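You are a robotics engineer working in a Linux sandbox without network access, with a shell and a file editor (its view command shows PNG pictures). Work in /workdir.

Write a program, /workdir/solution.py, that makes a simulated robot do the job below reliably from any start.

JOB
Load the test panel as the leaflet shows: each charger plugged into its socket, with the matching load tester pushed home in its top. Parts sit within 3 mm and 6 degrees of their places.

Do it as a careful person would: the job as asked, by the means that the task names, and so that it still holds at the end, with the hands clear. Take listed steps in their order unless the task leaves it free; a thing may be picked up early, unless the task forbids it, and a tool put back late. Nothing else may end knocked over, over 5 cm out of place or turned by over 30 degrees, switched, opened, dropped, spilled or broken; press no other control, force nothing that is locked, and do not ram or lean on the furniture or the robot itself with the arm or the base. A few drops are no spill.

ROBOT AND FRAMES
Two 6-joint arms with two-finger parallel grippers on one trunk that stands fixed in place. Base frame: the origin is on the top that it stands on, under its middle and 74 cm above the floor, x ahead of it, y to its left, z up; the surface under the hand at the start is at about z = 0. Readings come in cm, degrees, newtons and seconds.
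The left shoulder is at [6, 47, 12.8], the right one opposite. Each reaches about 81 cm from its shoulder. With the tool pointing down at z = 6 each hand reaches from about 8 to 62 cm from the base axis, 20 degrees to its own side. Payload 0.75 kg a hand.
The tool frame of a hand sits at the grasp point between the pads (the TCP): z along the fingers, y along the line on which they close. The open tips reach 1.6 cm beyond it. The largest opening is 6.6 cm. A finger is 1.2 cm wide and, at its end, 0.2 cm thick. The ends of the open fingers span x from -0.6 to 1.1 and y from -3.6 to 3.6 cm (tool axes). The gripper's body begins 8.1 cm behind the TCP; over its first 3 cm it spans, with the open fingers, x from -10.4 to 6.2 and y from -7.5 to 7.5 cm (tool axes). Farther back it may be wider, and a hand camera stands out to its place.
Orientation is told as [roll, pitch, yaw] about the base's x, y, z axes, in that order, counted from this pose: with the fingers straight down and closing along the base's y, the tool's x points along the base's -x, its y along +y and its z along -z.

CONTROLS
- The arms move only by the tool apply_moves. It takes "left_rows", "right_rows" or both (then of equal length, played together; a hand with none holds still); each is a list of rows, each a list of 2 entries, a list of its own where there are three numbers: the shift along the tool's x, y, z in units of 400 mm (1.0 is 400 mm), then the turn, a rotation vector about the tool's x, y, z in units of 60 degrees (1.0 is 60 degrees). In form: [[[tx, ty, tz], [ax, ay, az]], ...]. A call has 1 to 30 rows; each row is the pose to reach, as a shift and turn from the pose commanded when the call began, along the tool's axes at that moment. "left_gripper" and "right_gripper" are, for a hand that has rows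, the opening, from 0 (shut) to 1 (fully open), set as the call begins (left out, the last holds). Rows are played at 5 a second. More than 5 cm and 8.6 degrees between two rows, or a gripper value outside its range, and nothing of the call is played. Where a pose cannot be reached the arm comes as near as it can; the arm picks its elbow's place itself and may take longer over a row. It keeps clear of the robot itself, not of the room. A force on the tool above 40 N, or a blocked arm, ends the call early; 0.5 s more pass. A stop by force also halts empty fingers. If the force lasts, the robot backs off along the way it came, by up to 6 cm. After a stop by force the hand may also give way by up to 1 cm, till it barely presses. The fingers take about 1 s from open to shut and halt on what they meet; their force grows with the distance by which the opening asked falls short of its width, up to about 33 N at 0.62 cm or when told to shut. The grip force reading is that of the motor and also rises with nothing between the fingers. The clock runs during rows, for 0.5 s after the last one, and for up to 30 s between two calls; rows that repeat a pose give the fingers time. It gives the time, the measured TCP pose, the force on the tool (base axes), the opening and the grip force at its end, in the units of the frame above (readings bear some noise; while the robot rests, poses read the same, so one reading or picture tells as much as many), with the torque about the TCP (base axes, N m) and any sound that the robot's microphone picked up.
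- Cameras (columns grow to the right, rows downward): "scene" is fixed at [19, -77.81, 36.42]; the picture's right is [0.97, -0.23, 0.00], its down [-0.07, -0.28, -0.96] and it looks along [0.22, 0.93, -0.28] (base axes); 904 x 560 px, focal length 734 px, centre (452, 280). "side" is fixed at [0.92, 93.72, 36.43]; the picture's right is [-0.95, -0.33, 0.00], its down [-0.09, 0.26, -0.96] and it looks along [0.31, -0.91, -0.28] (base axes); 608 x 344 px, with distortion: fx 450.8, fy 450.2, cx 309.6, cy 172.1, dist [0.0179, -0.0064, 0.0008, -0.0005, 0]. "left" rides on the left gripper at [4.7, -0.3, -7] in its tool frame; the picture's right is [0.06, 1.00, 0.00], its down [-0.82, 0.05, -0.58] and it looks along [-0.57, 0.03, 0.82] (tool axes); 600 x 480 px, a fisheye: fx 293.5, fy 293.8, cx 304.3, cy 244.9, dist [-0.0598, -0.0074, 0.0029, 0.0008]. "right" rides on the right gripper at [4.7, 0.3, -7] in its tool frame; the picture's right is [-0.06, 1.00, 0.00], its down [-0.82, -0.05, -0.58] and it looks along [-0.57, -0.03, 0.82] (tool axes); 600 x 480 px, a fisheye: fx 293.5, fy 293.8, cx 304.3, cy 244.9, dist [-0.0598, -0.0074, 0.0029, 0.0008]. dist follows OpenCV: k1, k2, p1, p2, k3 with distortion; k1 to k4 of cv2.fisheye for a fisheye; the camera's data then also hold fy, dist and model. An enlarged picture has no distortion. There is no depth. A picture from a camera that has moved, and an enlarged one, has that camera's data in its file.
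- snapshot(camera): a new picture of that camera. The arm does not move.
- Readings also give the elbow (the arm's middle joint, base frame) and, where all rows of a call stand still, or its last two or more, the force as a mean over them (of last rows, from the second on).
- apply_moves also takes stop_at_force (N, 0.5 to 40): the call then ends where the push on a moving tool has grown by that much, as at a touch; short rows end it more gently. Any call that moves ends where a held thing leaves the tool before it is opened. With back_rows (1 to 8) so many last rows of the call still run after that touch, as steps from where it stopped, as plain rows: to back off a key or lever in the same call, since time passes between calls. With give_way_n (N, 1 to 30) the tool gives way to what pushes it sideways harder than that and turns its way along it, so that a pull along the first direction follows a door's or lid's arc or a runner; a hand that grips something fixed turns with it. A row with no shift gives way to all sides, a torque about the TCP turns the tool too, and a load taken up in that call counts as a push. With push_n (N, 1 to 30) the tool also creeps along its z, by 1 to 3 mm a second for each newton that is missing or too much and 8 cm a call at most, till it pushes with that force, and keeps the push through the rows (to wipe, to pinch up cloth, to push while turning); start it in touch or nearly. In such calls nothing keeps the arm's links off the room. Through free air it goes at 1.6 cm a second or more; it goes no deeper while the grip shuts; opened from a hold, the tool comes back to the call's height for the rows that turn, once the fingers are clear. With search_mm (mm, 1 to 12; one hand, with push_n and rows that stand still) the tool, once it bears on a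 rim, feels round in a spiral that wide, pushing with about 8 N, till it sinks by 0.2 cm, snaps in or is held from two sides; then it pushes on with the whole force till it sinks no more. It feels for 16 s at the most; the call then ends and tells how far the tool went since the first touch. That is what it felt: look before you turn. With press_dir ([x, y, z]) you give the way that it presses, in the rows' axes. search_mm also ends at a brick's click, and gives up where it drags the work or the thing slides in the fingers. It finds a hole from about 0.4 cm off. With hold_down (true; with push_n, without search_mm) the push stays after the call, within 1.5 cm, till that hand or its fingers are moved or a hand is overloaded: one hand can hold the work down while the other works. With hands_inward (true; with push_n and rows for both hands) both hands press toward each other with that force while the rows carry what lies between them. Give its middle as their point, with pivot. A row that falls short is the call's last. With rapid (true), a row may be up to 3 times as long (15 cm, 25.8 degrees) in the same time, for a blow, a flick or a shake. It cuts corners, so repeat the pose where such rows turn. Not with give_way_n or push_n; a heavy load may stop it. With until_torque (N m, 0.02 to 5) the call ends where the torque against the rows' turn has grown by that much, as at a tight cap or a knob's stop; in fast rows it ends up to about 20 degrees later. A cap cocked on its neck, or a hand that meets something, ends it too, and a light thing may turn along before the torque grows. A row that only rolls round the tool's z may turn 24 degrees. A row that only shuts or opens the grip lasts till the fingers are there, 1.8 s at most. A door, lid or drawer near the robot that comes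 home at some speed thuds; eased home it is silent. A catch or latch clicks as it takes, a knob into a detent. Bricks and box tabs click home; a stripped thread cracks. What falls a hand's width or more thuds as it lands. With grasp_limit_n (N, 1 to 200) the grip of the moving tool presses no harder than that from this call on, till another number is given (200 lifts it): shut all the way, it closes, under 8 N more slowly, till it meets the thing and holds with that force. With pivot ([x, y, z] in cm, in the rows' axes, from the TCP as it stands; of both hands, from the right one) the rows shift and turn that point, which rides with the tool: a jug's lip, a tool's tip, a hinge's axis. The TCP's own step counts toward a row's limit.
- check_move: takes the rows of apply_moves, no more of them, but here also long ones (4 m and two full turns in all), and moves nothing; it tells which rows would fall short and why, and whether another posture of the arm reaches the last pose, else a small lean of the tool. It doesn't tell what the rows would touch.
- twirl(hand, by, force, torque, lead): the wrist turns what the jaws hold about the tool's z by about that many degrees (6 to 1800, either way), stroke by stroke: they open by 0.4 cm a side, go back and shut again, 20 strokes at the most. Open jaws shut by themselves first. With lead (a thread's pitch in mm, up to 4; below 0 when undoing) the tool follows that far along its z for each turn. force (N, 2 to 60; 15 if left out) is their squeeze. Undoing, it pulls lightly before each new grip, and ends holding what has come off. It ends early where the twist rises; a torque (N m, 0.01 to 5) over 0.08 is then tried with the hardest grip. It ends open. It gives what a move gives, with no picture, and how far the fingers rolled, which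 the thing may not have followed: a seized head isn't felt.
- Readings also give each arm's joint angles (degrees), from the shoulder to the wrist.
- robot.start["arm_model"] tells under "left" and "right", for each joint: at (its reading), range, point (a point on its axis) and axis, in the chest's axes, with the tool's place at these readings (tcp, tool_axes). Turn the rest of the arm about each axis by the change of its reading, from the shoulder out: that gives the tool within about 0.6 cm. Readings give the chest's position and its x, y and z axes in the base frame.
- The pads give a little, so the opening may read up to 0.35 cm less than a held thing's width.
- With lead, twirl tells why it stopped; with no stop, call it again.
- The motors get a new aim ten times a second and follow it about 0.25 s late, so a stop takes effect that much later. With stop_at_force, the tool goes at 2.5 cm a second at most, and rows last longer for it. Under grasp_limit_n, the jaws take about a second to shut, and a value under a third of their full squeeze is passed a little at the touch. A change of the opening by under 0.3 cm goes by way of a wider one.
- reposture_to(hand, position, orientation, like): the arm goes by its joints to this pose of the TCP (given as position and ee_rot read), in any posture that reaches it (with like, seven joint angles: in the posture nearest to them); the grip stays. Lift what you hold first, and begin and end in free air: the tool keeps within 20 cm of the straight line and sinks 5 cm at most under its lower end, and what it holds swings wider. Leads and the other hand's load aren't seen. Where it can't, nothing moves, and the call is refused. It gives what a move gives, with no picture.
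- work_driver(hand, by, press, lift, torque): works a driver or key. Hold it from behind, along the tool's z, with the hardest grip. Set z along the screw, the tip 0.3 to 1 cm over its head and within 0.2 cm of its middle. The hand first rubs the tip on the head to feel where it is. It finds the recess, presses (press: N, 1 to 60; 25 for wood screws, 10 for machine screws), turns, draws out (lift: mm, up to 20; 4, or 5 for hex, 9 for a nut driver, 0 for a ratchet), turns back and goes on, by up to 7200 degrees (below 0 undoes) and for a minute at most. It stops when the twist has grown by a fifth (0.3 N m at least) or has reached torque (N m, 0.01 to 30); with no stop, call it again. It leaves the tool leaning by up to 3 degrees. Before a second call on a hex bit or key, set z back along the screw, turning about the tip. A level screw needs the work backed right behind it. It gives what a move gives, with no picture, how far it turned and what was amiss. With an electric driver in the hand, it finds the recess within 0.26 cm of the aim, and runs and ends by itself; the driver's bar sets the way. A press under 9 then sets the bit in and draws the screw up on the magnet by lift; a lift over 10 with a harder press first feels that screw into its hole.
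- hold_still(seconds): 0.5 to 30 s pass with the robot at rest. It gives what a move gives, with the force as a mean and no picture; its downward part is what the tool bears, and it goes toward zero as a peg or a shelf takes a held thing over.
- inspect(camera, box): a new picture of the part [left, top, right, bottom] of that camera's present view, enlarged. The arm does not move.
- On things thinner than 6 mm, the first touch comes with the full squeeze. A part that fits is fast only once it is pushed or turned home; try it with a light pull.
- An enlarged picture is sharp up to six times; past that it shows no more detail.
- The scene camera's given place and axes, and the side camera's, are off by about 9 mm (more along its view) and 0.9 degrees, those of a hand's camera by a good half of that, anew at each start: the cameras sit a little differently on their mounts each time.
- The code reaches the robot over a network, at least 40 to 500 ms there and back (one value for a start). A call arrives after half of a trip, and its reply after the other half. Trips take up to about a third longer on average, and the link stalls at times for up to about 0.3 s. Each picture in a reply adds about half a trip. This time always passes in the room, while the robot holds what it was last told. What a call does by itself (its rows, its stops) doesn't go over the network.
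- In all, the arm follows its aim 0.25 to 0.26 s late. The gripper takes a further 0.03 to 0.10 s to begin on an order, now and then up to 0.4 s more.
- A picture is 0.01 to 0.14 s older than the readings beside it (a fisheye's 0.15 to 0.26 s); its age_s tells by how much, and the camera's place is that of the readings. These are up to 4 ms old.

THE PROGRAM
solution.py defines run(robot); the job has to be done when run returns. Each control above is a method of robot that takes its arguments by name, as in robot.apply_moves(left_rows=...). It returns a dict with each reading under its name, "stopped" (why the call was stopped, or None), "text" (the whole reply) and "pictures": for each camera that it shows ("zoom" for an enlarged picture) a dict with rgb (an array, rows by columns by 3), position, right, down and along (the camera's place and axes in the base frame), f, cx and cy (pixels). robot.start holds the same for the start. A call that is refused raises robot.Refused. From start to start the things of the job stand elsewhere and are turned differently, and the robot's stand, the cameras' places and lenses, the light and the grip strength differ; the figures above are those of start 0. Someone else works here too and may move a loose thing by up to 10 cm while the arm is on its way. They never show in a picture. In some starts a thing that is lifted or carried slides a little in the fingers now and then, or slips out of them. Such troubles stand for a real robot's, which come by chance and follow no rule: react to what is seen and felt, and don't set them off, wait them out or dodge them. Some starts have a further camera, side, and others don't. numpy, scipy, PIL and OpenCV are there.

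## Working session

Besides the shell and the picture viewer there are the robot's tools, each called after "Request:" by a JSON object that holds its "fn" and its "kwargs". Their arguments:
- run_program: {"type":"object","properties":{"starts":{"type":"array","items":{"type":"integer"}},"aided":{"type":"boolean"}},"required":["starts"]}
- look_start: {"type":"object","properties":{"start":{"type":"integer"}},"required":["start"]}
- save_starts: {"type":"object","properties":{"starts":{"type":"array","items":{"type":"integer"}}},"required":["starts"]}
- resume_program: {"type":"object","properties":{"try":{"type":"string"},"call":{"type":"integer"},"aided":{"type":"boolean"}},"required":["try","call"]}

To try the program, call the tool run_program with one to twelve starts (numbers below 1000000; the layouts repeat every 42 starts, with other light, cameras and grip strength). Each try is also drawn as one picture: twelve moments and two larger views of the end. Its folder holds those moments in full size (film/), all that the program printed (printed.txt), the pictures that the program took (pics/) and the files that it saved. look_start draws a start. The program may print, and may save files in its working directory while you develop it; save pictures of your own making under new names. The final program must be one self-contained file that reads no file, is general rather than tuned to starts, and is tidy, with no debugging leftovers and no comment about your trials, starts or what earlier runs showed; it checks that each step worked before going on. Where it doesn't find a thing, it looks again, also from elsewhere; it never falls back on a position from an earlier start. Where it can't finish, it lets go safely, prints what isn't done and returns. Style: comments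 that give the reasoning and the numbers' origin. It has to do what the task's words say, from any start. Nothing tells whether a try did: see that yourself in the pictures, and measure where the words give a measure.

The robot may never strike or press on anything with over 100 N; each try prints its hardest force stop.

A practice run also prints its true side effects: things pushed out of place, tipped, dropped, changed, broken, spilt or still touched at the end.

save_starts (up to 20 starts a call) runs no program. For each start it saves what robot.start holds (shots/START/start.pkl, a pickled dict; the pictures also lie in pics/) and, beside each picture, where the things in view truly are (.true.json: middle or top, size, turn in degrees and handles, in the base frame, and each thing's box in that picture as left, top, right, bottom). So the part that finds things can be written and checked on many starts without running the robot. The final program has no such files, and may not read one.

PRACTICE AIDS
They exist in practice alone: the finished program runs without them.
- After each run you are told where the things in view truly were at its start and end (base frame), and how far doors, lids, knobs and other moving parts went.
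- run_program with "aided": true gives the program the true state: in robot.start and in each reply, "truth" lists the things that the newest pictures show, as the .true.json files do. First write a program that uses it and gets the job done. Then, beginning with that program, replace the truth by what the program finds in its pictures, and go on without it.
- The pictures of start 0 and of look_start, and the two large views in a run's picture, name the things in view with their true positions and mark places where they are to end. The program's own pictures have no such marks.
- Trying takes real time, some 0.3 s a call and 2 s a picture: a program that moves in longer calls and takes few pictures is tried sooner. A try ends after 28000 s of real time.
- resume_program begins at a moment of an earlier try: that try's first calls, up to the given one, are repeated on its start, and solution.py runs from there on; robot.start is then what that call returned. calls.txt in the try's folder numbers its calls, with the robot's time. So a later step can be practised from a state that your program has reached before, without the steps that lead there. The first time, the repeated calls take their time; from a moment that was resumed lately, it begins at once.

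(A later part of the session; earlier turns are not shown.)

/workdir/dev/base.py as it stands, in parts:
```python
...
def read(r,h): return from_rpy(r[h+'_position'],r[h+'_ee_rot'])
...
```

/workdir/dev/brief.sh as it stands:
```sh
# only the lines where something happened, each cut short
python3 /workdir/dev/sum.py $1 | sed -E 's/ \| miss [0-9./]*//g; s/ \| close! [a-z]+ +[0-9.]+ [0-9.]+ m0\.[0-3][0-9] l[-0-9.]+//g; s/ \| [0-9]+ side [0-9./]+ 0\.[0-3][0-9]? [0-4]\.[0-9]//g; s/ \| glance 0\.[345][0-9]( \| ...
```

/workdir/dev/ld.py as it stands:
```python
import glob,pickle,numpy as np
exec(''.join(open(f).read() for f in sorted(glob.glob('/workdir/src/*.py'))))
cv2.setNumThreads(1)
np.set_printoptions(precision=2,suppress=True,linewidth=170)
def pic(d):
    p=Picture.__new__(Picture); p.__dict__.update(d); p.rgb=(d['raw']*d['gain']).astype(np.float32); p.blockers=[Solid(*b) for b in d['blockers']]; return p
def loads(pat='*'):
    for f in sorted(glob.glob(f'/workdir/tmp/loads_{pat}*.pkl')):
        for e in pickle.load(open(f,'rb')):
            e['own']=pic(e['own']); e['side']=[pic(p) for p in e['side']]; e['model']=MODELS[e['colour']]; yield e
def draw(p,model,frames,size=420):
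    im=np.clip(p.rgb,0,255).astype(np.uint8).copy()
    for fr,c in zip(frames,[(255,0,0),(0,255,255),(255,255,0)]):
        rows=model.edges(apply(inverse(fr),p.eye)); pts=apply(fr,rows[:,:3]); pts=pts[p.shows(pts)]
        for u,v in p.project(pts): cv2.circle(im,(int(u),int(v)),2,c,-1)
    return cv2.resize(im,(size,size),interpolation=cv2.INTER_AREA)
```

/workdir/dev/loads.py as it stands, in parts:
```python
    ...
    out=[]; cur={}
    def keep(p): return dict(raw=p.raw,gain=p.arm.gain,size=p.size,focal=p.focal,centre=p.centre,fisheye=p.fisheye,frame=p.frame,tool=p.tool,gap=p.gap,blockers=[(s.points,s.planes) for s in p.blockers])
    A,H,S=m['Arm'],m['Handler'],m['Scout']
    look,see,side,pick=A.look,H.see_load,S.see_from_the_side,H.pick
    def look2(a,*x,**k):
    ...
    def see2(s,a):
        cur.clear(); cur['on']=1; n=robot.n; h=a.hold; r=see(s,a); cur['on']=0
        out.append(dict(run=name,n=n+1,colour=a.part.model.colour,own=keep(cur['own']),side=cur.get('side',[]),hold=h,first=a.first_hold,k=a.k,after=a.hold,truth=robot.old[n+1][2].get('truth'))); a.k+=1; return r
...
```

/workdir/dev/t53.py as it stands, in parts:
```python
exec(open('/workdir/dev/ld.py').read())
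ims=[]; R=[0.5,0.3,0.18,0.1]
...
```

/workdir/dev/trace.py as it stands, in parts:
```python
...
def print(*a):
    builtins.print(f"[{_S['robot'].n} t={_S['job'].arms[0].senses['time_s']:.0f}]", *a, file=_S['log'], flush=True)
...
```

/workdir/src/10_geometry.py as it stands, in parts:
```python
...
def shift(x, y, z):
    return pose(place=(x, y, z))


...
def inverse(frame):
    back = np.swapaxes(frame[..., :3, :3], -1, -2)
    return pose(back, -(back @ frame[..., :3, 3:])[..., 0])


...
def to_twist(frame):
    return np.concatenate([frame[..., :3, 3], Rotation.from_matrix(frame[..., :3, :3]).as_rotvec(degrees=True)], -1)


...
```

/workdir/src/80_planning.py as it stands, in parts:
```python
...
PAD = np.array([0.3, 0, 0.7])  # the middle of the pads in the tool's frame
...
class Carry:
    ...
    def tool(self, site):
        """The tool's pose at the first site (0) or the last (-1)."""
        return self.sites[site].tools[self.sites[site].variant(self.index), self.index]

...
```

```bash
cd /workdir; cat src/20_pictures.py src/60_finding.py
```

```text
# ---------------------------------------------------------------- pictures and model fitting

BRIGHT, DARK, ANY, BODY = range(4)  # what lies on the inner side of a model edge
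BOX_EDGES = np.array([signs for signs in itertools.product((-1, 0, 1), repeat=3) if signs.count(0) == 1])


class Picture:
    """A picture with its lens, its camera's pose and the solids that stand in its way."""

    def __init__(self, data, frame=None, blockers=()):
        self.raw = data["rgb"]
        self.rgb = self.raw.astype(np.float32)
        self.size = np.array(self.rgb.shape[1::-1])
        self.focal = np.array([data["f"], data.get("fy", data["f"])])
        self.centre = np.array([data["cx"], data["cy"]]) - 0.5  # arrays count from a pixel's middle
        self.fisheye = data["dist"] if data.get("model") == "fisheye" else None
        u, _, v = np.linalg.svd(np.column_stack([data["right"], data["down"], data["along"]]))
        self.frame = pose(u @ v, data["position"]) if frame is None else frame
        self.blockers = list(blockers)

    @property
    def eye(self):
        return self.frame[:3, 3]

    def _spread(self, angle):
        square, (k1, k2, k3, k4) = angle * angle, self.fisheye
        return 1 + square * (k1 + square * (k2 + square * (k3 + square * k4)))

    def project(self, points):
        local = (points - self.eye) @ self.frame[:3, :3]
        if self.fisheye is None:
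            flat = local[..., :2] / np.maximum(local[..., 2:], 1e-2)
        else:
            radius = norm(local[..., :2])[..., None] + 1e-9
            angle = np.minimum(np.arctan2(radius, local[..., 2:]), 1.5)
            flat = local[..., :2] * (angle * self._spread(angle) / radius)
        return flat * self.focal + self.centre

    def rays(self, pixels):
        flat = (np.asarray(pixels, float) - self.centre) / self.focal
        if self.fisheye is None:
            local = unit(np.concatenate([flat, np.ones_like(flat[..., :1])], -1))
        else:
            radius = norm(flat)[..., None] + 1e-9
            angle = radius
            for _ in range(6):
                angle = radius / self._spread(angle)
            local = np.concatenate([flat / radius * np.sin(angle), np.cos(angle)], -1)
        return local @ self.frame[:3, :3].T

    def on_level(self, pixels, height):
        rays = self.rays(pixels)
        return self.eye + rays * (height - self.eye[2]) / np.minimum(rays[..., 2:], -1e-3)

    def sample(self, pixels, image=None):
        image = self.rgb if image is None else image
        flat = pixels.reshape(-1, 2).astype(np.float32)
        grid = np.resize(flat, (len(flat) // 512 + 1, 512, 2))  # remap takes only short rows
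        values = cv2.remap(image, grid, None, cv2.INTER_LINEAR, borderMode=cv2.BORDER_REPLICATE)
        return values.reshape((-1,) + image.shape[2:])[:len(flat)].reshape(pixels.shape[:-1] + image.shape[2:])

    def frames(self, pixels, border=2):
        """Whether the pixels lie in the picture; a fisheye's is a circle of about 295 px."""
        inside = np.all((pixels > border) & (pixels < self.size - 1 - border), -1)
        return inside if self.fisheye is None else inside & (norm(pixels - self.centre) < 288 - border)

    def shows(self, points, margin=0.12):
        seen = self.frames(self.project(points))
        for solid in self.blockers:
            seen[seen] = ~solid.hides(self.eye, points[seen], margin)
        return seen

    def among(self, solids, middle, radius):
        """The picture with those of its own blockers and of the solids that can hide the given ball."""
        view = copy.copy(self)
        view.blockers = [solid for solid in self.blockers + solids if solid.hides(self.eye, middle, radius)]
        return view


class Edges:
    """Points on a model's edges, each with the edge's direction, its outer side and its kind."""

    def __init__(self, eye, spacing=0.15):
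        self.eye, self.spacing, self.rows = eye, spacing, [np.zeros((0, 10))]

    def add(self, points, along, outward, kind):
        rows = np.empty((len(points), 10))
        rows[:, :3], rows[:, 3:6], rows[:, 6:9], rows[:, 9] = points, along, outward, kind
        self.rows.append(rows)

    def lines(self, starts, ends, outwards, kind):
        runs = ends - starts
        counts = np.maximum(norm(runs) / self.spacing, 2).astype(int)
        line = np.repeat(np.arange(len(counts)), counts)
        share = (np.arange(len(line)) - (np.cumsum(counts) - counts)[line] + 0.5) / counts[line]
        self.add(starts[line] + share[:, None] * runs[line], unit(runs)[line], outwards[line], kind)

    def faces(self, middle, normal):
        return unit(self.eye - middle) @ normal > 0.2

    def circle(self, middle, radius, kind):
        """A circle that faces up."""
        if self.faces(middle, Z):
            angles = np.linspace(0, 2 * np.pi, max(12, int(2 * np.pi * radius / self.spacing)), endpoint=False)
            outward = np.outer(np.cos(angles), X) + np.outer(np.sin(angles), Y)
            self.add(middle + radius * outward, np.cross(Z, outward), outward, kind)

    def rectangle(self, middle, half_u, half_v, kind):
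        """A flat mark; it faces along u x v."""
        if self.faces(middle, unit(np.cross(half_u, half_v))):
            sides = np.array([half_u, -half_u, half_v, -half_v])
            self.lines(middle + sides - 0.85 * sides[::-1], middle + sides + 0.85 * sides[::-1], unit(sides), kind)

    def rods(self, middles, halves, radius, kind, quadrants=0):
        """The lines where the view grazes round rods, or one quarter of each."""
        axes, views = unit(halves), self.eye - middles
        views = views - axes * dot(views, axes)[:, None]
        cosines = np.minimum(radius / norm(views), 1)[:, None]
        across = np.cross(axes, unit(views)) * np.sqrt(1 - cosines ** 2)
        normals = unit(views) * cosines + np.stack([across, -across])
        sides, rods = np.nonzero(np.all(normals * quadrants >= -1e-9, -1))
        touches = middles[rods] + radius * normals[sides, rods]
        self.lines(touches - halves[rods], touches + halves[rods], normals[sides, rods], kind)

    def block(self, middle, half, radius, kind):
        """The outline of a box with rounded edges."""
        core = np.asarray(half) - radius
        self.rods(middle + BOX_EDGES * core, (BOX_EDGES == 0) * core, radius, kind, BOX_EDGES)

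    def table(self):
        return np.concatenate(self.rows)


def tint(rgb):
    """Log colour less its mean, which shade leaves alone, and that mean."""
    logs = np.log(rgb + 12.0)
    level = logs.mean(-1)
    return logs - level[..., None], level


def edge_evidence(picture, pixels, normals, kinds, reach, likeness):
    """For each edge point, how strongly the picture shows such an edge at each offset across it."""
    step = max(0.5, reach / 16)
    offsets = np.arange(-reach - 4 * step, reach + 4.1 * step, step)
    line = pixels[:, None] + offsets[:, None] * normals[:, None]
    aside = normals[:, None, ::-1] * (1, -1) * max(1.0, step)
    colours = (picture.sample(line - aside) + picture.sample(line) + picture.sample(line + aside)) / 3
    wide = 2 if step < 0.75 else 1
    before, after = colours[:, 4 - wide:-4 - wide], colours[:, 4 + wide:-4 + wide]
    change = (after - before) / ((after + before).mean(-1, keepdims=True) / 2 + 40)
    strength = norm(change) / np.sqrt(3)
    strength = np.where((kinds == BRIGHT)[:, None], np.maximum(-change.mean(-1), 0), strength)
    strength = np.where((kinds == DARK)[:, None], np.maximum(change.mean(-1), 0), strength)
    # Only the crests count, and they are placed between the samples by a parabola.
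    left, here, right = strength[:, :-2], strength[:, 1:-1], strength[:, 2:]
    crest = (here >= left) & (here > right) & (here > 0.025)
    where = offsets[5:-5] + step * np.clip(0.5 * (left - right) / (left - 2 * here + right - 1e-9), -1, 1)
    score = np.where(crest, here / (here + 0.15), 0) * (here / (strength.max(1, keepdims=True) + 1e-6)) ** 0.5
    if likeness is not None:
        like = likeness(colours)
        gate = (0.03 + like[:, 1:-9]) * (1.15 - like[:, 9:-1])
        score = np.where((kinds == BODY)[:, None], score * gate, score)
    return where, score


class Fit:
    """A fitted pose, the share of the visible edges that the picture bears out, and the pose's spread."""

    def __init__(self, frame, support=0.0, count=0, covariance=np.eye(6) * 1e4):
        self.frame, self.support, self.count, self.covariance = frame, support, count, covariance

    def evidence(self):
        """How significantly the support exceeds what clutter gives a wrong pose."""
        return (self.support - 0.35) * np.sqrt(self.count)


def fit(pictures, model, guess, pivot, spread, reaches, prior=None):
    """Move a model till its edges lie on the pictures' edges.

    The pose may leave the prior (the guess, if none is given) by about `spread`: three shifts and
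    three turns in the axes of the pose `pivot`. `reaches` are how far, in cm at the model, edges are
    sought in each round. All edges within reach pull, the nearer and stronger ones more, so that a
    shadow or a highlight beside the true edge loses as the reach shrinks.
    """
    prior = guess if prior is None else prior
    rest = inverse(pivot) @ prior
    twist = to_twist(inverse(pivot) @ guess @ inverse(rest))
    stiffness = np.diag(1 / np.square(spread))
    nudges = np.repeat([0.01, 0.05], 3)
    result = Fit(guess)
    for reach in reaches:
        frame, nudged = (pivot @ from_twist(twist + extra) @ rest for extra in (0, np.diag(nudges)))
        slopes, places, scores, widths, floors = [], [], [], [], []
        for picture in pictures:
            rows = model.edges(apply(inverse(frame), picture.eye))
            rows = rows[picture.shows(apply(frame, rows[:, :3]))]
            if len(rows) < 3:
                continue
            points = apply(frame, rows[:, :3])
            pixels = picture.project(points)
            along = picture.project(points + 0.01 * rows[:, 3:6] @ frame[:3, :3].T) - pixels
            outward = picture.project(points + 0.01 * rows[:, 6:9] @ frame[:3, :3].T) - pixels
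            normals = unit(along[:, ::-1] * (1, -1))
            normals *= np.sign(dot(normals, outward))[:, None]
            scale = picture.focal[0] / np.median(norm(points - picture.eye))
            width = max(reach * scale, 2.5)
            where, score = edge_evidence(picture, pixels, normals, rows[:, 9], width,
                                         model.likeness(picture, frame))
            score[~picture.frames(pixels, width)] = 0
            padding = ((0, 0), (0, 48 - where.shape[1]))
            places.append(np.pad(where, padding))
            scores.append(np.pad(score, padding))
            slopes.append(dot(picture.project(apply(nudged, rows[:, :3])) - pixels, normals).T / nudges)
            widths.append(np.full(len(rows), width))
            # Neighbouring points share the model's own error of some 0.02 cm, so each counts for less.
            floors.append(np.full(len(rows), np.hypot(1.0, 0.06 * scale)))
        if not slopes:
            return Fit(frame)
        slopes, places, scores, widths, floors = map(np.concatenate, (slopes, places, scores, widths, floors))
        change = np.zeros(6)
        for share in (0.6, 0.5, 0.4, 0.33, 0.27, 0.22):
            sigma = np.maximum(share * widths, 0.8)
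            now = slopes @ change
            pull = scores * np.exp(-0.5 * ((places - now[:, None]) / sigma[:, None]) ** 2)
            total = pull.sum(1)
            target = (pull * places).sum(1) / (total + 1e-9)
            weight = total / (total + 0.12) / (floors ** 2 + sigma ** 2)
            normal = (slopes.T * weight) @ slopes + stiffness
            change = np.linalg.solve(normal, (slopes.T * weight) @ target - stiffness @ twist)
        twist = twist + change
        result = Fit(pivot @ from_twist(twist) @ rest, float(np.mean(total / (total + 0.12))), len(total),
                     np.linalg.inv(normal))
    return result



# ---------------------------------------------------------------- finding things in pictures

BENCH_LOW, BENCH_HIGH = np.array([0.0, -58.0]), np.array([72.0, 62.0])  # what the arms can reach of it


def level_grid(low, high, height, cell):
    xs, ys = (np.arange(a, b, cell) for a, b in zip(low, high))
    return np.stack(np.meshgrid(xs, ys, [height], indexing="ij"), -1)[:, :, 0]


def lay_on(picture, points):
    """The picture's colours at an array of points, and whether it shows each."""
    return picture.sample(picture.project(points)), picture.shows(points.reshape(-1, 3)).reshape(points.shape[:-1])


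def peaks(scores, count, spacing):
    """Indices of the highest local maxima."""
    tops = np.argwhere(scores == ndimage.maximum_filter(scores, spacing))
    found = []
    for top in tops[np.argsort(-scores[tuple(tops.T)])]:
        if all(np.any(np.abs(top - other) > np.divide(spacing, 2)) for other in found):
            found.append(top)
        if len(found) == count:
            break
    return [tuple(top) for top in found]


def guess_panel(picture):
    """Likely poses of the panel: where six discs, brighter than all their surroundings, make its pattern."""
    cell = 0.5
    grid = level_grid(BENCH_LOW, BENCH_HIGH, PANEL_HEIGHT, cell)
    colours, seen = lay_on(picture, grid)
    level = ndimage.uniform_filter(tint(colours)[1], 2)
    around = np.max([np.roll(level, np.rint(3.6 * way[:2] / cell).astype(int), (0, 1))
                     for way in spin(Z, np.arange(0, 360, 45))[:, :3, 0]], 0)
    disc = ndimage.maximum_filter(np.clip(ndimage.uniform_filter(level, 7) - around, 0, 0.2) * seen, 3)
    yaws = np.arange(-40, 41, 4)
    scores = np.stack([sum(np.roll(disc, -np.rint(socket[:2] / cell).astype(int), (0, 1))
                           for socket in apply(spin(Z, yaw), SOCKETS)) for yaw in yaws], -1)
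    scores = ndimage.gaussian_filter(scores, 1)
    return [pose(turn(yaws[k] * Z), grid[i, j]) for i, j, k in peaks(scores, 3, (12, 12, 41))]


def find_furniture(pictures, model, solids):
    """The pose of a piece of furniture: where its outline best parts its paint from other colours."""
    cell = 0.8
    grid = level_grid(BENCH_LOW, BENCH_HIGH, model.level, cell)
    painted, count = np.zeros((2,) + grid.shape[:2])
    for picture in pictures:
        colours, seen = lay_on(picture, grid)
        painted += model.paint(colours) * seen
        count += seen
    share = painted / (count + 0.5) * np.all([solid.clearance(grid) > 0 for solid in solids], 0)
    patch = level_grid((-28, -28), (28.1, 28.1), 0, cell)
    yaws = np.arange(-45, 46, 3)
    scores = []
    for yaw in yaws:
        inside, outside = model.pattern(*np.moveaxis(patch @ turn(yaw * Z), -1, 0)[:2])
        scores.append(cv2.filter2D(share, -1, inside / inside.sum() - outside / outside.sum()))
    scores = np.stack(scores, -1)
    (i, j, k), = peaks(scores, 1, 3)
    guess = pose(turn(yaws[k] * Z), grid[i, j] * (1, 1, 0))
    views = [picture.among(solids, guess[:3, 3], 30) for picture in pictures]
    return max((fit(views, model, guess @ spin(Z, yaw), guess, [1, 1, 0.05, 0.05, 0.05, 3], [1.0, 0.5, 0.25], guess)
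                for yaw in (-3, 0, 3)), key=Fit.evidence)


def read_plan(picture, expected):
    """For each socket its charger's and its tester's colour as the leaflet's drawing has them, if it is clear."""
    found = max((fit([picture], PlanModel(), expected @ shift(x, y, 0), expected, [1, 1, 0.6, 1.5, 1.5, 1.5],
                     [1, 0.6, 0.3, 0.15]) for x in (-1, 0, 1) for y in (-1, 0, 1)), key=Fit.evidence)

    def colour_at(points):
        return np.median(lay_on(picture, apply(found.frame, points))[0], 0)
    gain = 210 / colour_at(np.outer(np.arange(-4, 5), X) - 6.6 * Y)  # by the bare paper beside the drawing
    # A tester is drawn in the middle of its socket, and its charger shows 0.75 cm to either side.
    spots = {"charger": corners((-0.3, -0.75, 0), (0.3, 0.75, 0)), "tester": np.zeros((1, 3))}
    layout = []
    for socket in SOCKETS:
        layout.append({})
        for kind, offsets in spots.items():
            colour = gain * colour_at(socket * PlanModel.SCALE + offsets)
            names = [name for name, model in MODELS.items() if model.kind == kind and PAINTS[name](colour) > 0.5]
            if len(names) != 1 or found.support < 0.6:
                return None
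            layout[-1][kind] = MODELS[names[0]]
    return layout


class Sight:
    """A picture sorted into paints, leaving out what the known things hide or could be taken for."""

    STEP = 4  # pixels to a cell of the coarse maps

    def __init__(self, picture, bench, without=()):
        self.picture, self.maps, self.solids, self.props = picture, {}, bench.solids(without), bench.props(without)
        columns, rows = (np.arange(0, size, self.STEP) for size in picture.size)
        pixels = np.stack(np.meshgrid(columns, rows), -1).astype(float)
        far = picture.eye + 200 * picture.rays(pixels)
        self.depth = np.full(pixels.shape[:2], 200, np.float32)

        def clear_of(solids):
            depth = np.min([200 * solid.entry(picture.eye, far, 0.25) for solid in solids], 0)
            np.minimum(self.depth, depth, out=self.depth)
            return depth > 200
        clear = picture.frames(pixels) & clear_of(picture.blockers + [bench.furniture["leaflet"]])
        self.usable = dict.fromkeys(PAINTS, clear)
        on_panel = apply(inverse(bench.calibration.panel()), picture.on_level(pixels, PANEL_HEIGHT))[..., :2]
        discs = norm(on_panel[..., None, :] - np.array(SOCKETS)[:, :2]).min(-1) < DISC_RADIUS + 0.3
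        sides = ~clear_of([bench.panel_solid()]) & np.any(np.abs(on_panel) > PANEL_HALF - 0.3, -1)
        self.usable["white"] = clear & ~discs
        self.usable["black"] = clear & ~sides & clear_of(bench.robot + [bench.furniture[name] for name in ("tray", "rack")])
        for part in bench.parts:
            if part not in without:
                self.usable[part.model.colour] = self.usable[part.model.colour] & clear_of(part.solids())

    def rate(self, points, colours, blur=0.1):
        """For each colour, how much each point shows it and how far the picture can tell; the blur is in cm."""
        picture = self.picture
        pixels, distances = picture.project(points), norm(points - picture.eye)
        blur = max(round(blur * picture.focal[0] / distances.mean()), 0.7)
        in_front = picture.sample(pixels / self.STEP, self.depth) > distances - 0.5
        for colour in colours:
            if colour not in self.maps:
                usable = cv2.warpAffine(self.usable[colour].astype(np.float32), self.STEP * np.eye(2, 3), picture.size)
                self.maps[colour] = np.dstack([usable * PAINTS[colour](picture.rgb), usable]).astype(np.float16)
            if (colour, blur) not in self.maps:
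                self.maps[colour, blur] = cv2.GaussianBlur(self.maps[colour].astype(np.float32), (0, 0), blur)
        return np.array([np.moveaxis(picture.sample(pixels, self.maps[colour, blur]), -1, 0) * in_front
                         for colour in colours])


def likely_places(sights, bench, colours):
    """For each colour, places that show it from every side, the likeliest first.

    Only places close enough above the bench or a thing for a part to lie there are tried.
    """
    low = bench.calibration.panel()[0, 3] + BENCH_FRONT, BENCH_LOW[1]  # a part that has fallen can lie anywhere
    grid = np.stack([level_grid(low, BENCH_HIGH, height, 0.7) for height in np.arange(0.7, 13, 1.1)], 2)
    points = grid.reshape(-1, 1, 3)
    possible = np.minimum(least_clearance(points, bench.props(), 4), points[:, 0, 2] + 1) < 4
    possible &= least_clearance(points, bench.robot + [bench.furniture["wall"]], 2) > 1
    places = []
    for painted, known in sum(sight.rate(points[possible, 0], colours) for sight in sights):
        share = np.zeros(len(points))
        share[possible] = (painted / (known + 0.7)) ** 3
        share = ndimage.gaussian_filter(share.reshape(grid.shape[:3]), (1, 1, 0.6), mode="constant")
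        places.append([grid[top] for top in peaks(share, 5, (9, 9, 9)) if share[top] > 0.03])
    return places


def silhouette(sights, model, frames, place):
    """For a pose or a stack of poses, the painted and the whole area that the body covers in the pictures."""
    points = apply(frames, model.skin)
    patches = model.patches @ np.swapaxes(frames[..., :3, :3], -1, -2)
    total = 0
    for sight in sights:
        ways = (sight.picture.eye - points) / norm(sight.picture.eye - place)
        area = np.maximum(dot(patches, ways), 0) / norm(ways) ** 3
        total = total + np.sum(area * sight.rate(points, [model.colour], 0.14 * model.half[1])[0], -1)
    return total


def varied(sights, place, colour, count):
    """Up to so many of the sights that show a place, the nearest first and from differing sides."""
    block = place + corners((-1.5, -1.5, 0), (1.5, 1.5, 1.5))
    worth = np.array([sight.rate(block, [colour])[0, 1].mean() for sight in sights])
    ways = np.array([sight.picture.eye - place for sight in sights])
    worth = worth * (worth > 0.3) / norm(ways)
    chosen = []
    while len(chosen) < count and worth.max() > 0:
        chosen.append(sights[np.argmax(worth)])
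        worth = worth * np.minimum(angle_between(ways, ways[np.argmax(worth)]) / 40, 1).round(2)
    return chosen


def climb(sights, model, frames, freedom):
    """Let poses climb to their best silhouettes, by shifts and turns in the base's axes. The best come first."""
    place = frames[0, :3, 3]
    for size, share in ((1, 1), (1, 1), (0.7, 0.6), (0.6, 0.6), (0.5, 0.7), (0.4, 1), (0.3, 1)):
        steps = (size * np.diag(np.repeat([0.6, 16], 3)))[freedom]
        nudges = from_twist(np.vstack([steps[:1] * 0, steps, -steps]))
        tried = pose(nudges[:, :3, :3] @ frames[:, None, :3, :3], frames[:, None, :3, 3] + nudges[:, :3, 3])
        painted, whole = silhouette(sights, model, tried, place)
        scores = painted - 0.4 * whole
        up, down = np.split(scores[:, 1:] - scores[:, :1], 2, 1)
        step = 0.8 * np.clip((up - down) / np.maximum(-2 * (up + down), 1e-3), -1, 1) @ steps  # a parabola's top
        frames = pose(turn(step[:, 3:]) @ frames[:, :3, :3], frames[:, :3, 3] + step[:, :3])
        frames = frames[np.argsort(-scores.max(1))[:max(3, int(share * len(frames)))]]
    return frames


def resting_guesses(sights, model, place):
    """The best silhouette for each way that a box can rest: upright, flat and on its edge."""
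    return [climb(sights, model, moved(spin(Z, np.arange(0, 180, 22.5)) @ rest, place), [0, 1, 2, 5])[0]
            for rest in (pose(), spin(Y, 90), spin(X, 90))]


def leaning_guesses(sights, model, place, resting):
    """The three best silhouettes among leaning poses that differ from the resting ones."""
    leaning = spin(Z, np.arange(0, 360, 30))[:, None] @ np.array([spin(Y, 45), spin(X, 45), spin(X, 45) @ spin(Y, 90)])
    guesses = []
    for frame in climb(sights, model, np.concatenate([resting, moved(leaning.reshape(-1, 4, 4), place)]), range(6)):
        if all(np.abs(np.diag(frame.T @ other)[:3]).min() < 0.98 for other in resting + guesses):
            guesses.append(frame)
    return guesses[:3]


def unrest(model, frame, props):
    """By how much, beyond the fit's own error, a part would float, or sink into the bench or the panel."""
    body, points = apply(frame, model.body.points), apply(frame, np.concatenate([model.points, model.skin]))
    floats = min(points[:, 2].min(), least_clearance(points[None], props, 5)[0])
    sinks = -min(points[:, 2].min(), props[0].clearance(body).min())
    return max(floats - 0.4, sinks - 0.4, 0)


class Find:
    """Where a part seems to be.

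    `merit` is the edges' support, cut down if the outline is not filled with the part's paint: parts
    reach 0.5 to 0.85. `lead` is how much better the edges bear out this pose than any with the stem
    pointing another way; shadows and print have next to none.
    """

    def __init__(self, frame, merit=0.0, lead=0.0):
        self.frame, self.merit, self.lead = frame, merit, lead

    def sure(self):
        return self.merit > 0.48 and self.lead > 1.0


def locate(sights, model, place, hint=None):
    """The best pose of a part near a place, however it lies.

    The hint is tried first, then resting poses, then leaning ones, till one fits well. The edges decide
    among them: they tell the width from the height and the stem's end from the other.
    """
    sights = varied(sights, place, model.colour, 6)
    if len(sights) < 2:
        return Find(shift(*place), 0.3)  # too little seen to say either way
    views, fits = [sight.picture.among(sight.solids, place, 6) for sight in sights], []

    def settle(guesses):
        """Fit from each guess, and tell the best fit so far."""
        for guess in guesses:
            found = fit(views, model, guess, guess, [1, 1, 1, 15, 15, 15], [0.6, 0.45, 0.3])
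            fits.append((found.evidence() - 3 * unrest(model, found.frame, sights[0].props), found))
        fits.sort(key=lambda pair: -pair[0])
        return fits[0][1]
    if hint is None or settle([hint]).support < 0.68:
        resting = resting_guesses(sights, model, place)
        if settle(resting + [resting[1] @ spin(X, 90)]).support < 0.68:
            settle(leaning_guesses(sights, model, place, resting))
            settle([found.frame @ spin(X, 180) for _, found in fits[:3]])
    settle(fits[0][1].frame @ spin(X, [90, 180, 270]))
    best = settle([fits[0][1].frame])
    rival = max([score for score, found in fits if angle_between(found.frame[:3, 2], best.frame[:3, 2]) > 30] + [0])
    painted, whole = silhouette(sights, model, best.frame, place)
    return Find(best.frame, best.support * min(painted / (whole + 5) / 0.62, 1), fits[0][0] - rival)
```

```bash
cd /workdir; (time python3 dev/loads.py 034_start182) > tmp/l182.txt 2>&1 & cd /workdir; sh dev/brief.sh 034_start182 400 60
```

```text
== 034_start182
60 gre c L rest c2.0 w4.4 24>24t | 70 DROP green charger [41.2  4.9 10.3]
170 whi c L seat c4.4 w4.4 54>36t | 4:no -2.3 11s | 196 side 0.37/0.73 1.3 62.9 | 198 DROP white charger [37.4  9.2 12. ]
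255 bla c L rest c1.6 w4.4 0>0t | the held thing left the tool| 272 !left arm was stopped: stopped in row 4 (left hand): the held thing left the tool
304 bla c R seat c1.9 w4.4 72>18t | 4:no -2.32 16s | 331 !black charger does not find its hole | 338 side 0.23/0.48 0.97 24.0 | the force on the tool passed its limit at 40 N (the readings are from after the stop); the co | 349 !right arm was stopped: stopped in row 3 (right hand): the force on the tool passed its limit at 40 N (the readings ar | 356 side 0.35/0.51 0.62 1.3 | close! black  1.67 16
588 blu t R seat c1.6 w1.3 18>18t | 598 DROP blue tester [ 33.2 -24.6  11.7]
675 red t R seat c0.7 w2.2 0>0t | 685 DROP red tester [ 33.4 -20.1  10.9]
715 red t R seat c1.0 w1.3 20>12u | 4:S -0.02 4s | 745 The panel is loaded. | 745 cpu 284 panel [32.9   1.14  0.24]
```

```bash
cd /workdir; sleep 200; cat tmp/l182.txt; cat src/30_models.py | sed -n 1,140p
```

```text
# ---------------------------------------------------------------- the things' shapes

SOCKET_PITCH = np.array([9.0, 8.0])
DISC_RADIUS, HOLE_RADIUS, PIN_PITCH = 2.7, 0.3, 1.9
PANEL_HEIGHT = 5.0
PANEL_HALF = np.array([9.35, 12.85])
PANEL_COLOUR = np.array([138, 153, 166])
# Sockets 1 to 6 in the panel's frame, which sits in the middle of its top with x to the back row.
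SOCKETS = [np.array([row / 2, column, 0]) * np.r_[SOCKET_PITCH, 0] for row in (1, -1) for column in (1, 0, -1)]


class Model:
    def likeness(self, picture, frame):
        """A function that rates colours as those of the thing's body, if it has such a colour."""
        return None


class PanelModel(Model):
    def __init__(self, fine=True):
        self.fine = fine

    def edges(self, eye):
        edges = Edges(eye, 0.3)
        for socket in SOCKETS:
            edges.circle(socket, DISC_RADIUS, BRIGHT)
            for side in (-1, 1) if self.fine else ():
                edges.circle(socket + side * PIN_PITCH / 2 * Y, HOLE_RADIUS, DARK)
        return edges.table()


class SlabModel(Model):
    """The chargers' tray or the testers' rack: a dark block. Its frame sits in the middle of its foot."""

    def __init__(self, name, half_depth, half_width, height):
        self.name, self.half = name, np.array([half_depth, half_width, height / 2])
        self.solid = box(self.half * (-1, -1, 0), self.half * (1, 1, 2))
        self.level = height

    def paint(self, rgb):
        return lowest(greyness(rgb), ramp(rgb.mean(-1), 125, 100))

    def pattern(self, x, y):
        beyond = np.maximum(np.abs(x) - self.half[0], np.abs(y) - self.half[1])
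        return (beyond < 0) & (beyond > -2.5), (beyond > 0.5) & (beyond < 3)

    def edges(self, eye):
        edges = Edges(eye, 0.5)
        edges.block(self.half[2] * Z, self.half, 0.05, ANY)
        return edges.table()


class LeafletModel(Model):
    """An A3 board that leans back by 30 degrees on a folded foot. Its frame sits under its lower edge."""

    name, level, HALF_WIDTH, HEIGHT = "leaflet", 0.4, 21.0, 30.3
    # The board's own frame has x up the board and z out of its face, like the panel drawn on it.
    BOARD = shift(0, 0, level) @ spin(Y, -60)
    solid = Solid([(x, y, z) for y in (-21.2, 21.2) for x, z in ((-0.3, 0), (15.0, 26.8), (19.3, 26.8), (19.3, 0))])

    def paint(self, rgb):
        return PAINTS["white"](rgb)

    def pattern(self, x, y):
        beyond = np.maximum(-x, np.abs(y) - self.HALF_WIDTH)
        return (beyond < 0) & (x < 3), (beyond > 0.5) & (beyond < 4) & (x < 3)

    def edges(self, eye):
        edges = Edges(eye, 0.6)
        up = self.BOARD[:3, 0] * self.HEIGHT / 2
        edges.rectangle(self.BOARD[:3, 3] + up, up, self.HALF_WIDTH * Y, BRIGHT)
        return edges.table()


class PlanModel(Model):
    """The leaflet's drawing headed "from above": the loaded panel, dark on white paper."""

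    SCALE, ON_LEAFLET = 0.45, LeafletModel.BOARD @ shift(6.7, -12.6, 0.5)

    def edges(self, eye):
        edges = Edges(eye, 0.2)
        edges.rectangle(np.zeros(3), *(np.diag(PANEL_HALF * self.SCALE) @ (X, Y)), DARK)
        for socket in SOCKETS:
            edges.circle(socket * self.SCALE, DISC_RADIUS * self.SCALE, ANY)
        return edges.table()


FURNITURE = [LeafletModel(), SlabModel("tray", 6.4, 9.85, 3.2), SlabModel("rack", 5.75, 8.0, 2.6)]
# The panel is bolted down, so the wall with its pipe, the panel's plug in it and the bench's front edge
# have their places in the panel's frame.
FIXTURES = {"wall": box((44, -150, -5), (150, 150, 150)), "plug": box((39, -70, -5), (50, -35, 60))}
BENCH_FRONT = -39.0


class FingersModel(Model):
    """Three straight edges of each finger as its own camera sees them, in the tool's frame."""

    LINES = np.array([[[0.89, 0.20, 1.08], [1.74, 1.78, -2.55], [1, 1, 0]],
                      [[0.69, 0.00, 1.62], [0.04, -0.02, 1.59], [0, -1, 0]],
                      [[-0.16, 0.01, 1.31], [-2.07, 0.52, -3.57], [0, -1, 0]]])

    def __init__(self, gap):
        self.gap = gap

    def edges(self, eye):
        edges = Edges(eye, 0.12)
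        lines = self.LINES + np.outer((1, 1, 0), self.gap / 2 * Y)
        edges.lines(*np.swapaxes(np.concatenate([lines, lines * (1, -1, 1)]), 0, 1), DARK)
        return edges.table()


# A finger as two convex pieces, the blade and the knuckle; y counts from the pad.
FINGER = [np.array([[0.8, 0, 1.65], [0.8, 0.15, 1.65], [-0.1, 0, 1.62], [-0.1, 0.15, 1.62],
                    [-2.7, 0.7, -5.35], [-2.7, 2.6, -5.35], [2.0, 2.25, -3.55], [2.0, 0.5, -3.55]]),
          np.array([[x, y, z] for y in (0.6, 2.75) for x, z in
                    ((2.0, -3.55), (2.65, -4.3), (2.7, -5.1), (1.9, -6.0), (1.9, -8.1), (-2.2, -8.1), (-2.7, -5.35))])]
FINGER_SOLIDS = [[Solid(piece * (1, side, 1)) for piece in FINGER] for side in (-1, 1)]


def finger_solids(tool, gap):
    return [piece.at(tool @ shift(0, side * gap / 2, 0))
            for side, pieces in zip((-1, 1), FINGER_SOLIDS) for piece in pieces]


class PartModel(Model):
    """A charger or a tester. Its frame sits in the middle of its body and, once it is seated,
    has the panel's axes: x across its thickness, y across its width, z up."""

    def __init__(self, colour, half, radius, stem):
        self.colour, self.half, self.radius, self.stem = colour, np.array(half), radius, stem[2]
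        self.body = box(-self.half, self.half)
        self.core = box(0.1 - self.half, self.half - 0.1)
        self.tip = -(self.half[2] + self.stem) * Z
        self.pieces = [self.body, box(self.tip - np.multiply(stem, (1, 1, 0)), self.tip + stem)]
        self.points = np.concatenate([piece.points for piece in self.pieces])
        # Patches of the body's faces: their middles, and their normals as long as their areas.
        spots = np.array([p for p in itertools.product((-1, -0.78, -0.39, 0, 0.39, 0.78, 1), repeat=3)
                          if np.sum(np.abs(p) == 1) == 1])
        self.skin = spots * self.half
        self.patches = np.fix(spots) * np.prod(self.half) / self.half * 4 / 25
```

```bash
cd /workdir; cat tmp/l182.txt; sed -n 140,223p src/30_models.py; sleep 60; cat tmp/l182.txt
```

```text
034_start182 25

real	3m31.901s
user	3m52.416s
sys	0m1.599s
        self.patches = np.fix(spots) * np.prod(self.half) / self.half * 4 / 25

    def edges(self, eye):
        outline, marks = Edges(eye), Edges(eye, 0.12)
        outline.block(np.zeros(3), self.half, self.radius, BODY)
        self.add_marks(marks)
        rows = marks.table()
        return np.concatenate([outline.table(), rows[~self.core.hides(eye, rows[:, :3], 0.05)]])

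    def likeness(self, picture, frame):
        points = self.skin[~self.core.hides(apply(inverse(frame), picture.eye), self.skin)]
        points = apply(frame, points)
        points = points[picture.shows(points)]
        if len(points) < 5:
            return None
        colours = picture.sample(picture.project(points))
        typical = colours[PAINTS[self.colour](colours) > 0.5]
        hue, level = tint(np.median(typical if len(typical) > 4 else colours, 0))

        def rate(rgb):
            other_hue, other_level = tint(rgb)
            slack = 0.14 + 0.3 * norm(hue)
            return np.exp(-0.5 * (norm(other_hue - hue) / slack) ** 2 - 0.5 * ((other_level - level) / 0.75) ** 2)
        return rate


class ChargerModel(PartModel):
    kind = "charger"
    PORT = np.array([0.37, 0.76])

    def __init__(self, colour):
        super().__init__(colour, (1.4, 2.2, 2.5), 0.4, (0.2, 1.15, 1.9))

    def add_marks(self, edges):
        # The port is dark and has a light rim, whose outer edge is the clearer one on a black body.
        port, kind = (self.PORT + 0.07, BRIGHT) if self.colour == "black" else (self.PORT, DARK)
        edges.rectangle(self.half[2] * Z, port[0] * X, port[1] * Y, kind)
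        edges.rods(self.tip + np.outer((-0.5, 0.5), PIN_PITCH * Y) + 0.95 * Z, np.array([Z, Z]) * 0.7, 0.2, ANY)


class TesterModel(PartModel):
    kind = "tester"
    PLUG = np.array([0.225, 0.6])
    LABEL = (1.35, 0.8, 0.55)

    def __init__(self, colour):
        super().__init__(colour, (0.65, 1.1, 2.6), 0.2, (*self.PLUG, 0.9))

    def add_marks(self, edges):
        height, half_width, half_height = self.LABEL
        for side in (-1, 1):
            edges.rectangle(height * Z + side * self.half[0] * X, half_width * Y, side * half_height * Z, DARK)
        edges.block(self.tip + self.stem / 2 * Z, np.r_[self.PLUG, self.stem / 2], 0.03, ANY)


def ramp(value, low, high):
    return np.clip((value - low) / (high - low), 0, 1)


def lead(rgb, a, b):
    """By how much colour channel a exceeds channel b, as a log ratio."""
    return np.log((rgb[..., a] + 12.0) / (rgb[..., b] + 12.0))


def lowest(*rates):
    return np.minimum.reduce(rates)


def greyness(rgb):
    """1 for a grey; the mat is greener by a lead of 0.27 and the wood is redder than blue by 0.3."""
    return lowest(ramp(lead(rgb, 1, 0), 0.22, 0.15), ramp(np.abs(lead(rgb, 0, 2) + 0.07), 0.22, 0.14))


# How much a balanced colour looks like each paint; the bounds lie between the paints and what is near them.
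PAINTS = {
    "green": lambda c: lowest(ramp(lead(c, 1, 2), 0.22, 0.4), ramp(lead(c, 1, 0), 0.1, 0.22)),
    "white": lambda c: lowest(greyness(c), ramp(lead(c, 0, 2), -0.15, -0.09), ramp(c.mean(-1), 85, 115)),
    "black": lambda c: lowest(np.maximum(greyness(c), ramp(c.mean(-1), 42, 30)), ramp(c.mean(-1), 135, 100)),
    "red": lambda c: ramp(lead(c, 0, 1), 0.3, 0.55),
    "yellow": lambda c: lowest(ramp(lead(c, 1, 2), 0.35, 0.55), ramp(lead(c, 0, 1), -0.1, 0.0)),
    "blue": lambda c: lowest(ramp(lead(c, 2, 0), 0.3, 0.5), ramp(lead(c, 2, 1), 0.15, 0.3)),
}
MODELS = {model.colour: model for model in [ChargerModel(colour) for colour in ("white", "black", "green")]
          + [TesterModel(colour) for colour in ("yellow", "red", "blue")]}
034_start182 25

real	3m31.901s
user	3m52.416s
sys	0m1.599s
```

```bash
cd /workdir; cat > dev/t60.py <<'E'
exec(open('/workdir/dev/ld.py').read())
import sys
L=list(loads(sys.argv[1])); ims=[]
for e in L:
    d=to_twist(shift(*-PAD)@e['after']@inverse(e['hold'])@shift(*PAD))
    print(e['n'],e['colour'],e['k'],len(e['side']),d[[0,2,4]].round(1),'gap',e['own'].gap)
    if e['side'] or e['k']:
        own=e['own']; 
        a=draw(own,e['model'],[own.tool@e['hold'],own.tool@e['after']],300); cv2.putText(a,str(e['n']),(5,20),0,0.7,(255,255,0),2)
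        b=draw(e['side'][0],e['model'],[own.tool@e['hold'],own.tool@e['after']],300) if e['side'] else a*0
        ims.append(np.hstack([a,b]))
while len(ims)%3: ims.append(ims[0]*0)
cv2.imwrite('/workdir/tmp/m.png',np.vstack([np.hstack(ims[i:i+3]) for i in range(0,len(ims),3)])[...,::-1])
E
python3 dev/t60.py 034_start182
```

```text
110 green 0 0 [-0.1 -0.1 -0.1] gap 4.27
131 green 0 0 [-0.  -0.3 -0.1] gap 4.32
157 black 0 0 [ 0.1 -0.1  0.3] gap 4.31
182 white 0 1 [-0.  0.  0.] gap 4.28
192 white 1 1 [ 1.3 -0.3 62.9] gap 4.29
243 white 0 0 [-0.1 -0.2  0.4] gap 4.3
266 black 0 1 [0. 0. 0.] gap 4.28
317 black 0 1 [-0.  0.  0.] gap 4.29
327 black 1 1 [-0.  0.  0.] gap 4.29
334 black 2 1 [  0.7  -1.  -24. ] gap 4.31
341 black 3 1 [ 0.3  0.3 -0. ] gap 4.31
352 black 4 1 [-0.6 -0.5 -1.3] gap 4.3
359 black 5 1 [ 0.  -0.  -0.1] gap 4.3
385 black 0 0 [ 0.1 -0.2 -0.2] gap 4.31
407 black 0 1 [-0.3 -0.   0.7] gap 4.3
436 white 0 0 [-0.  0. -0.] gap 4.93
459 white 0 0 [ 0.  -0.1  0.3] gap 4.28
482 green 0 0 [-0.1 -0.   0.1] gap 4.31
505 green 0 0 [-0.  -0.1 -0.1] gap 4.32
529 yellow 0 0 [-0.1  0.   0. ] gap 1.18
552 red 0 0 [ 0.  -0.2 -0.1] gap 1.2
575 blue 0 0 [-0.   0.3 -0.2] gap 1.21
640 blue 0 0 [0.1 0.1 1.2] gap 1.15
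663 yellow 0 0 [-0. -0. -0.] gap 1.18
726 red 0 0 [-0.1  0.   0. ] gap 1.17
```

View /workdir/tmp/m.png

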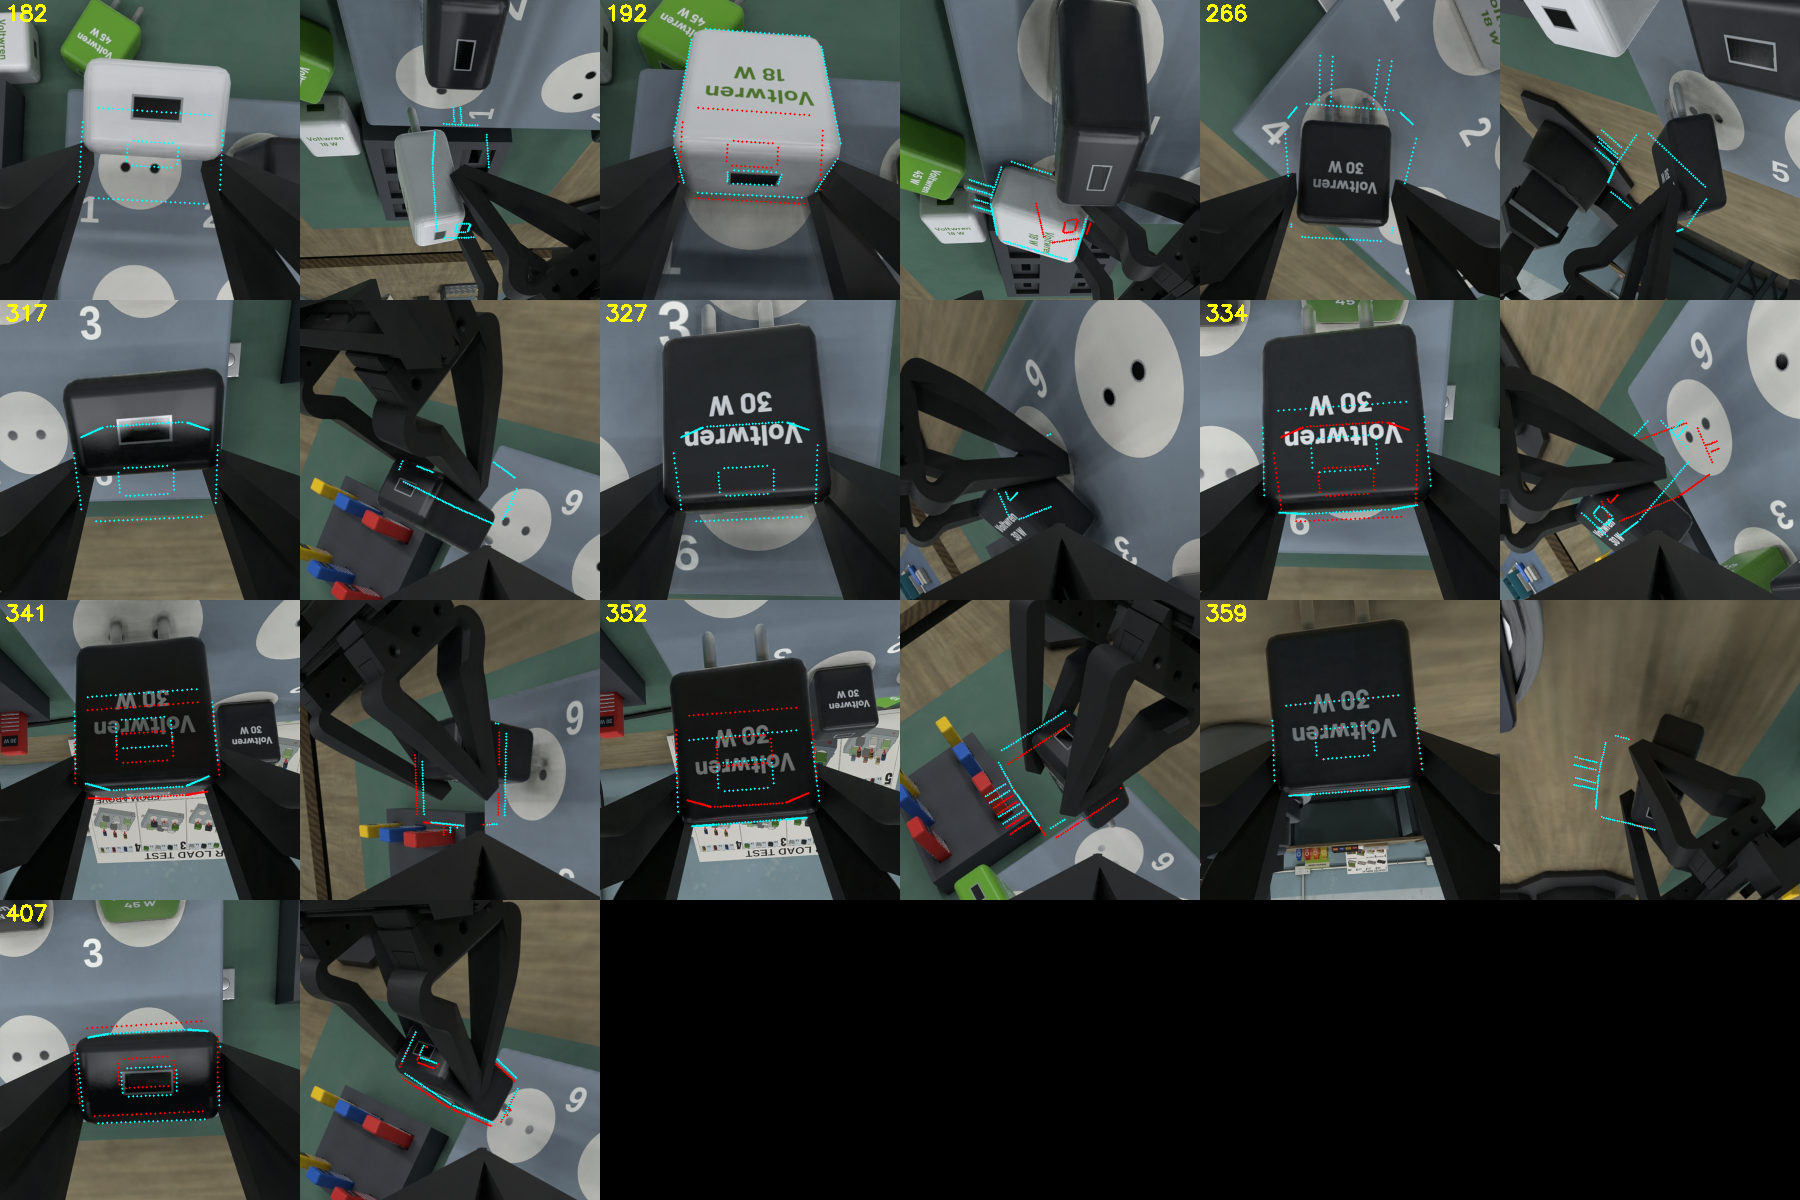

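```bash
cd /workdir; mkdir -p bak/07; cp -r src bak/07/; python3 - <<'E'
s=open('dev/loads.py').read()
s=s.replace("""    def keep(p): return dict(raw""","""    def keep(p):
        a=cur['arm']; g=m['Sight'](p,job.bench,without=[a.part])
        return dict(depth=g.depth,usable={a.part.model.colour:g.usable[a.part.model.colour]},raw""")
s=s.replace("cur.clear(); cur['on']=1;","cur.clear(); cur['on']=1; cur['arm']=a;")
open('dev/loads.py','w').write(s)
E
ls runs/*/tape.pkl | wc -l; (python3 dev/loads.py 034_start182 032_start128 032_start157 > tmp/l1.txt 2>&1 &) ; (python3 dev/loads.py 029_start143 032_start149 032_start159 > tmp/l2.txt 2>&1 &); cat src/10_geometry.py | sed -n 1,100p; cat dev/t57.py
```

```text
37
import copy
import itertools

import cv2
import numpy as np
from scipy import ndimage
from scipy.sparse.csgraph import dijkstra
from scipy.spatial import ConvexHull
from scipy.spatial.transform import Rotation

# ---------------------------------------------------------------- geometry
# Lengths are in cm and angles in degrees. A pose is a 4 x 4 matrix; most helpers also take stacks.

X, Y, Z = np.eye(3)
HANDS = ("left", "right")


def pose(rotation=np.eye(3), place=(0, 0, 0)):
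    result = np.zeros(np.broadcast_shapes(np.shape(rotation)[:-2], np.shape(place)[:-1]) + (4, 4))
    result[..., :3, :3], result[..., :3, 3], result[..., 3, 3] = rotation, place, 1
    return result


def shift(x, y, z):
    return pose(place=(x, y, z))


def turn(vector):
    """Rotation matrix of a rotation vector."""
    vector = np.asarray(vector, float)
    return Rotation.from_rotvec(vector.reshape(-1, 3), degrees=True).as_matrix().reshape(vector.shape + (3,))


def spin(axis, angle):
    return pose(turn(np.multiply.outer(angle, axis)))


def inverse(frame):
    back = np.swapaxes(frame[..., :3, :3], -1, -2)
    return pose(back, -(back @ frame[..., :3, 3:])[..., 0])


def apply(frame, points):
    """Points of a frame in the outer axes; a stack of frames gives a stack of point sets."""
    place = frame[:3, 3] if frame.ndim == 2 else frame[..., None, :3, 3]
    return np.asarray(points, float) @ np.swapaxes(frame[..., :3, :3], -1, -2) + place


def moved(frame, by):
    """The pose shifted along the outer axes."""
    return pose(place=by) @ frame


def from_twist(twist):
    return pose(turn(twist[..., 3:]), twist[..., :3])


def to_twist(frame):
    return np.concatenate([frame[..., :3, 3], Rotation.from_matrix(frame[..., :3, :3]).as_rotvec(degrees=True)], -1)


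def apart(a, b):
    """Distance and angle between two poses."""
    cosine = (np.sum(a[..., :3, :3] * b[..., :3, :3], (-1, -2)) - 1) / 2
    return norm(a[..., :3, 3] - b[..., :3, 3]), np.degrees(np.arccos(np.clip(cosine, -1, 1)))


def between(a, b, share):
    return a @ from_twist(np.multiply.outer(share, to_twist(inverse(a) @ b)))


def dot(a, b):
    return np.einsum("...i,...i", a, b)


def norm(vectors):
    return np.sqrt(dot(vectors, vectors))


def unit(vectors):
    return vectors / (norm(vectors)[..., None] + 1e-12)


def angle_between(a, b):
    return np.degrees(np.arccos(np.clip(dot(unit(a), unit(b)), -1, 1)))


def heading(vector):
    return np.degrees(np.arctan2(vector[1], vector[0]))


def axes_from(z, y):
    """Rotation whose z is given and whose y lies as near to the given one as it can."""
    z = unit(np.asarray(z, float))
    x = unit(np.cross(y, z))
    return np.stack([x, np.cross(z, x), z], -1)


def corners(low, high):
    return np.array(list(itertools.product(*zip(low, high))), float)
src=open('/workdir/dev/t55.py').read(); exec(src[:src.rindex("if __name__")])
for i in range(int(sys.argv[1]),40,2):
    cal,bench,arms,part,n,seat=stuck_world(i); pl=Planner(arms,bench); t=time.process_time()
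    for part.failures in range(4):
        c,done=pl.plan(part,seat)
        if c: break
    print(f'{i}:f{part.failures}',f'{c.cost:.0f}{"s" if done else "r"}v{c.sites[0].variant(c.index)}' if c else 'NONE',f'{time.process_time()-t:.0f}s',end='; ',flush=True)
```

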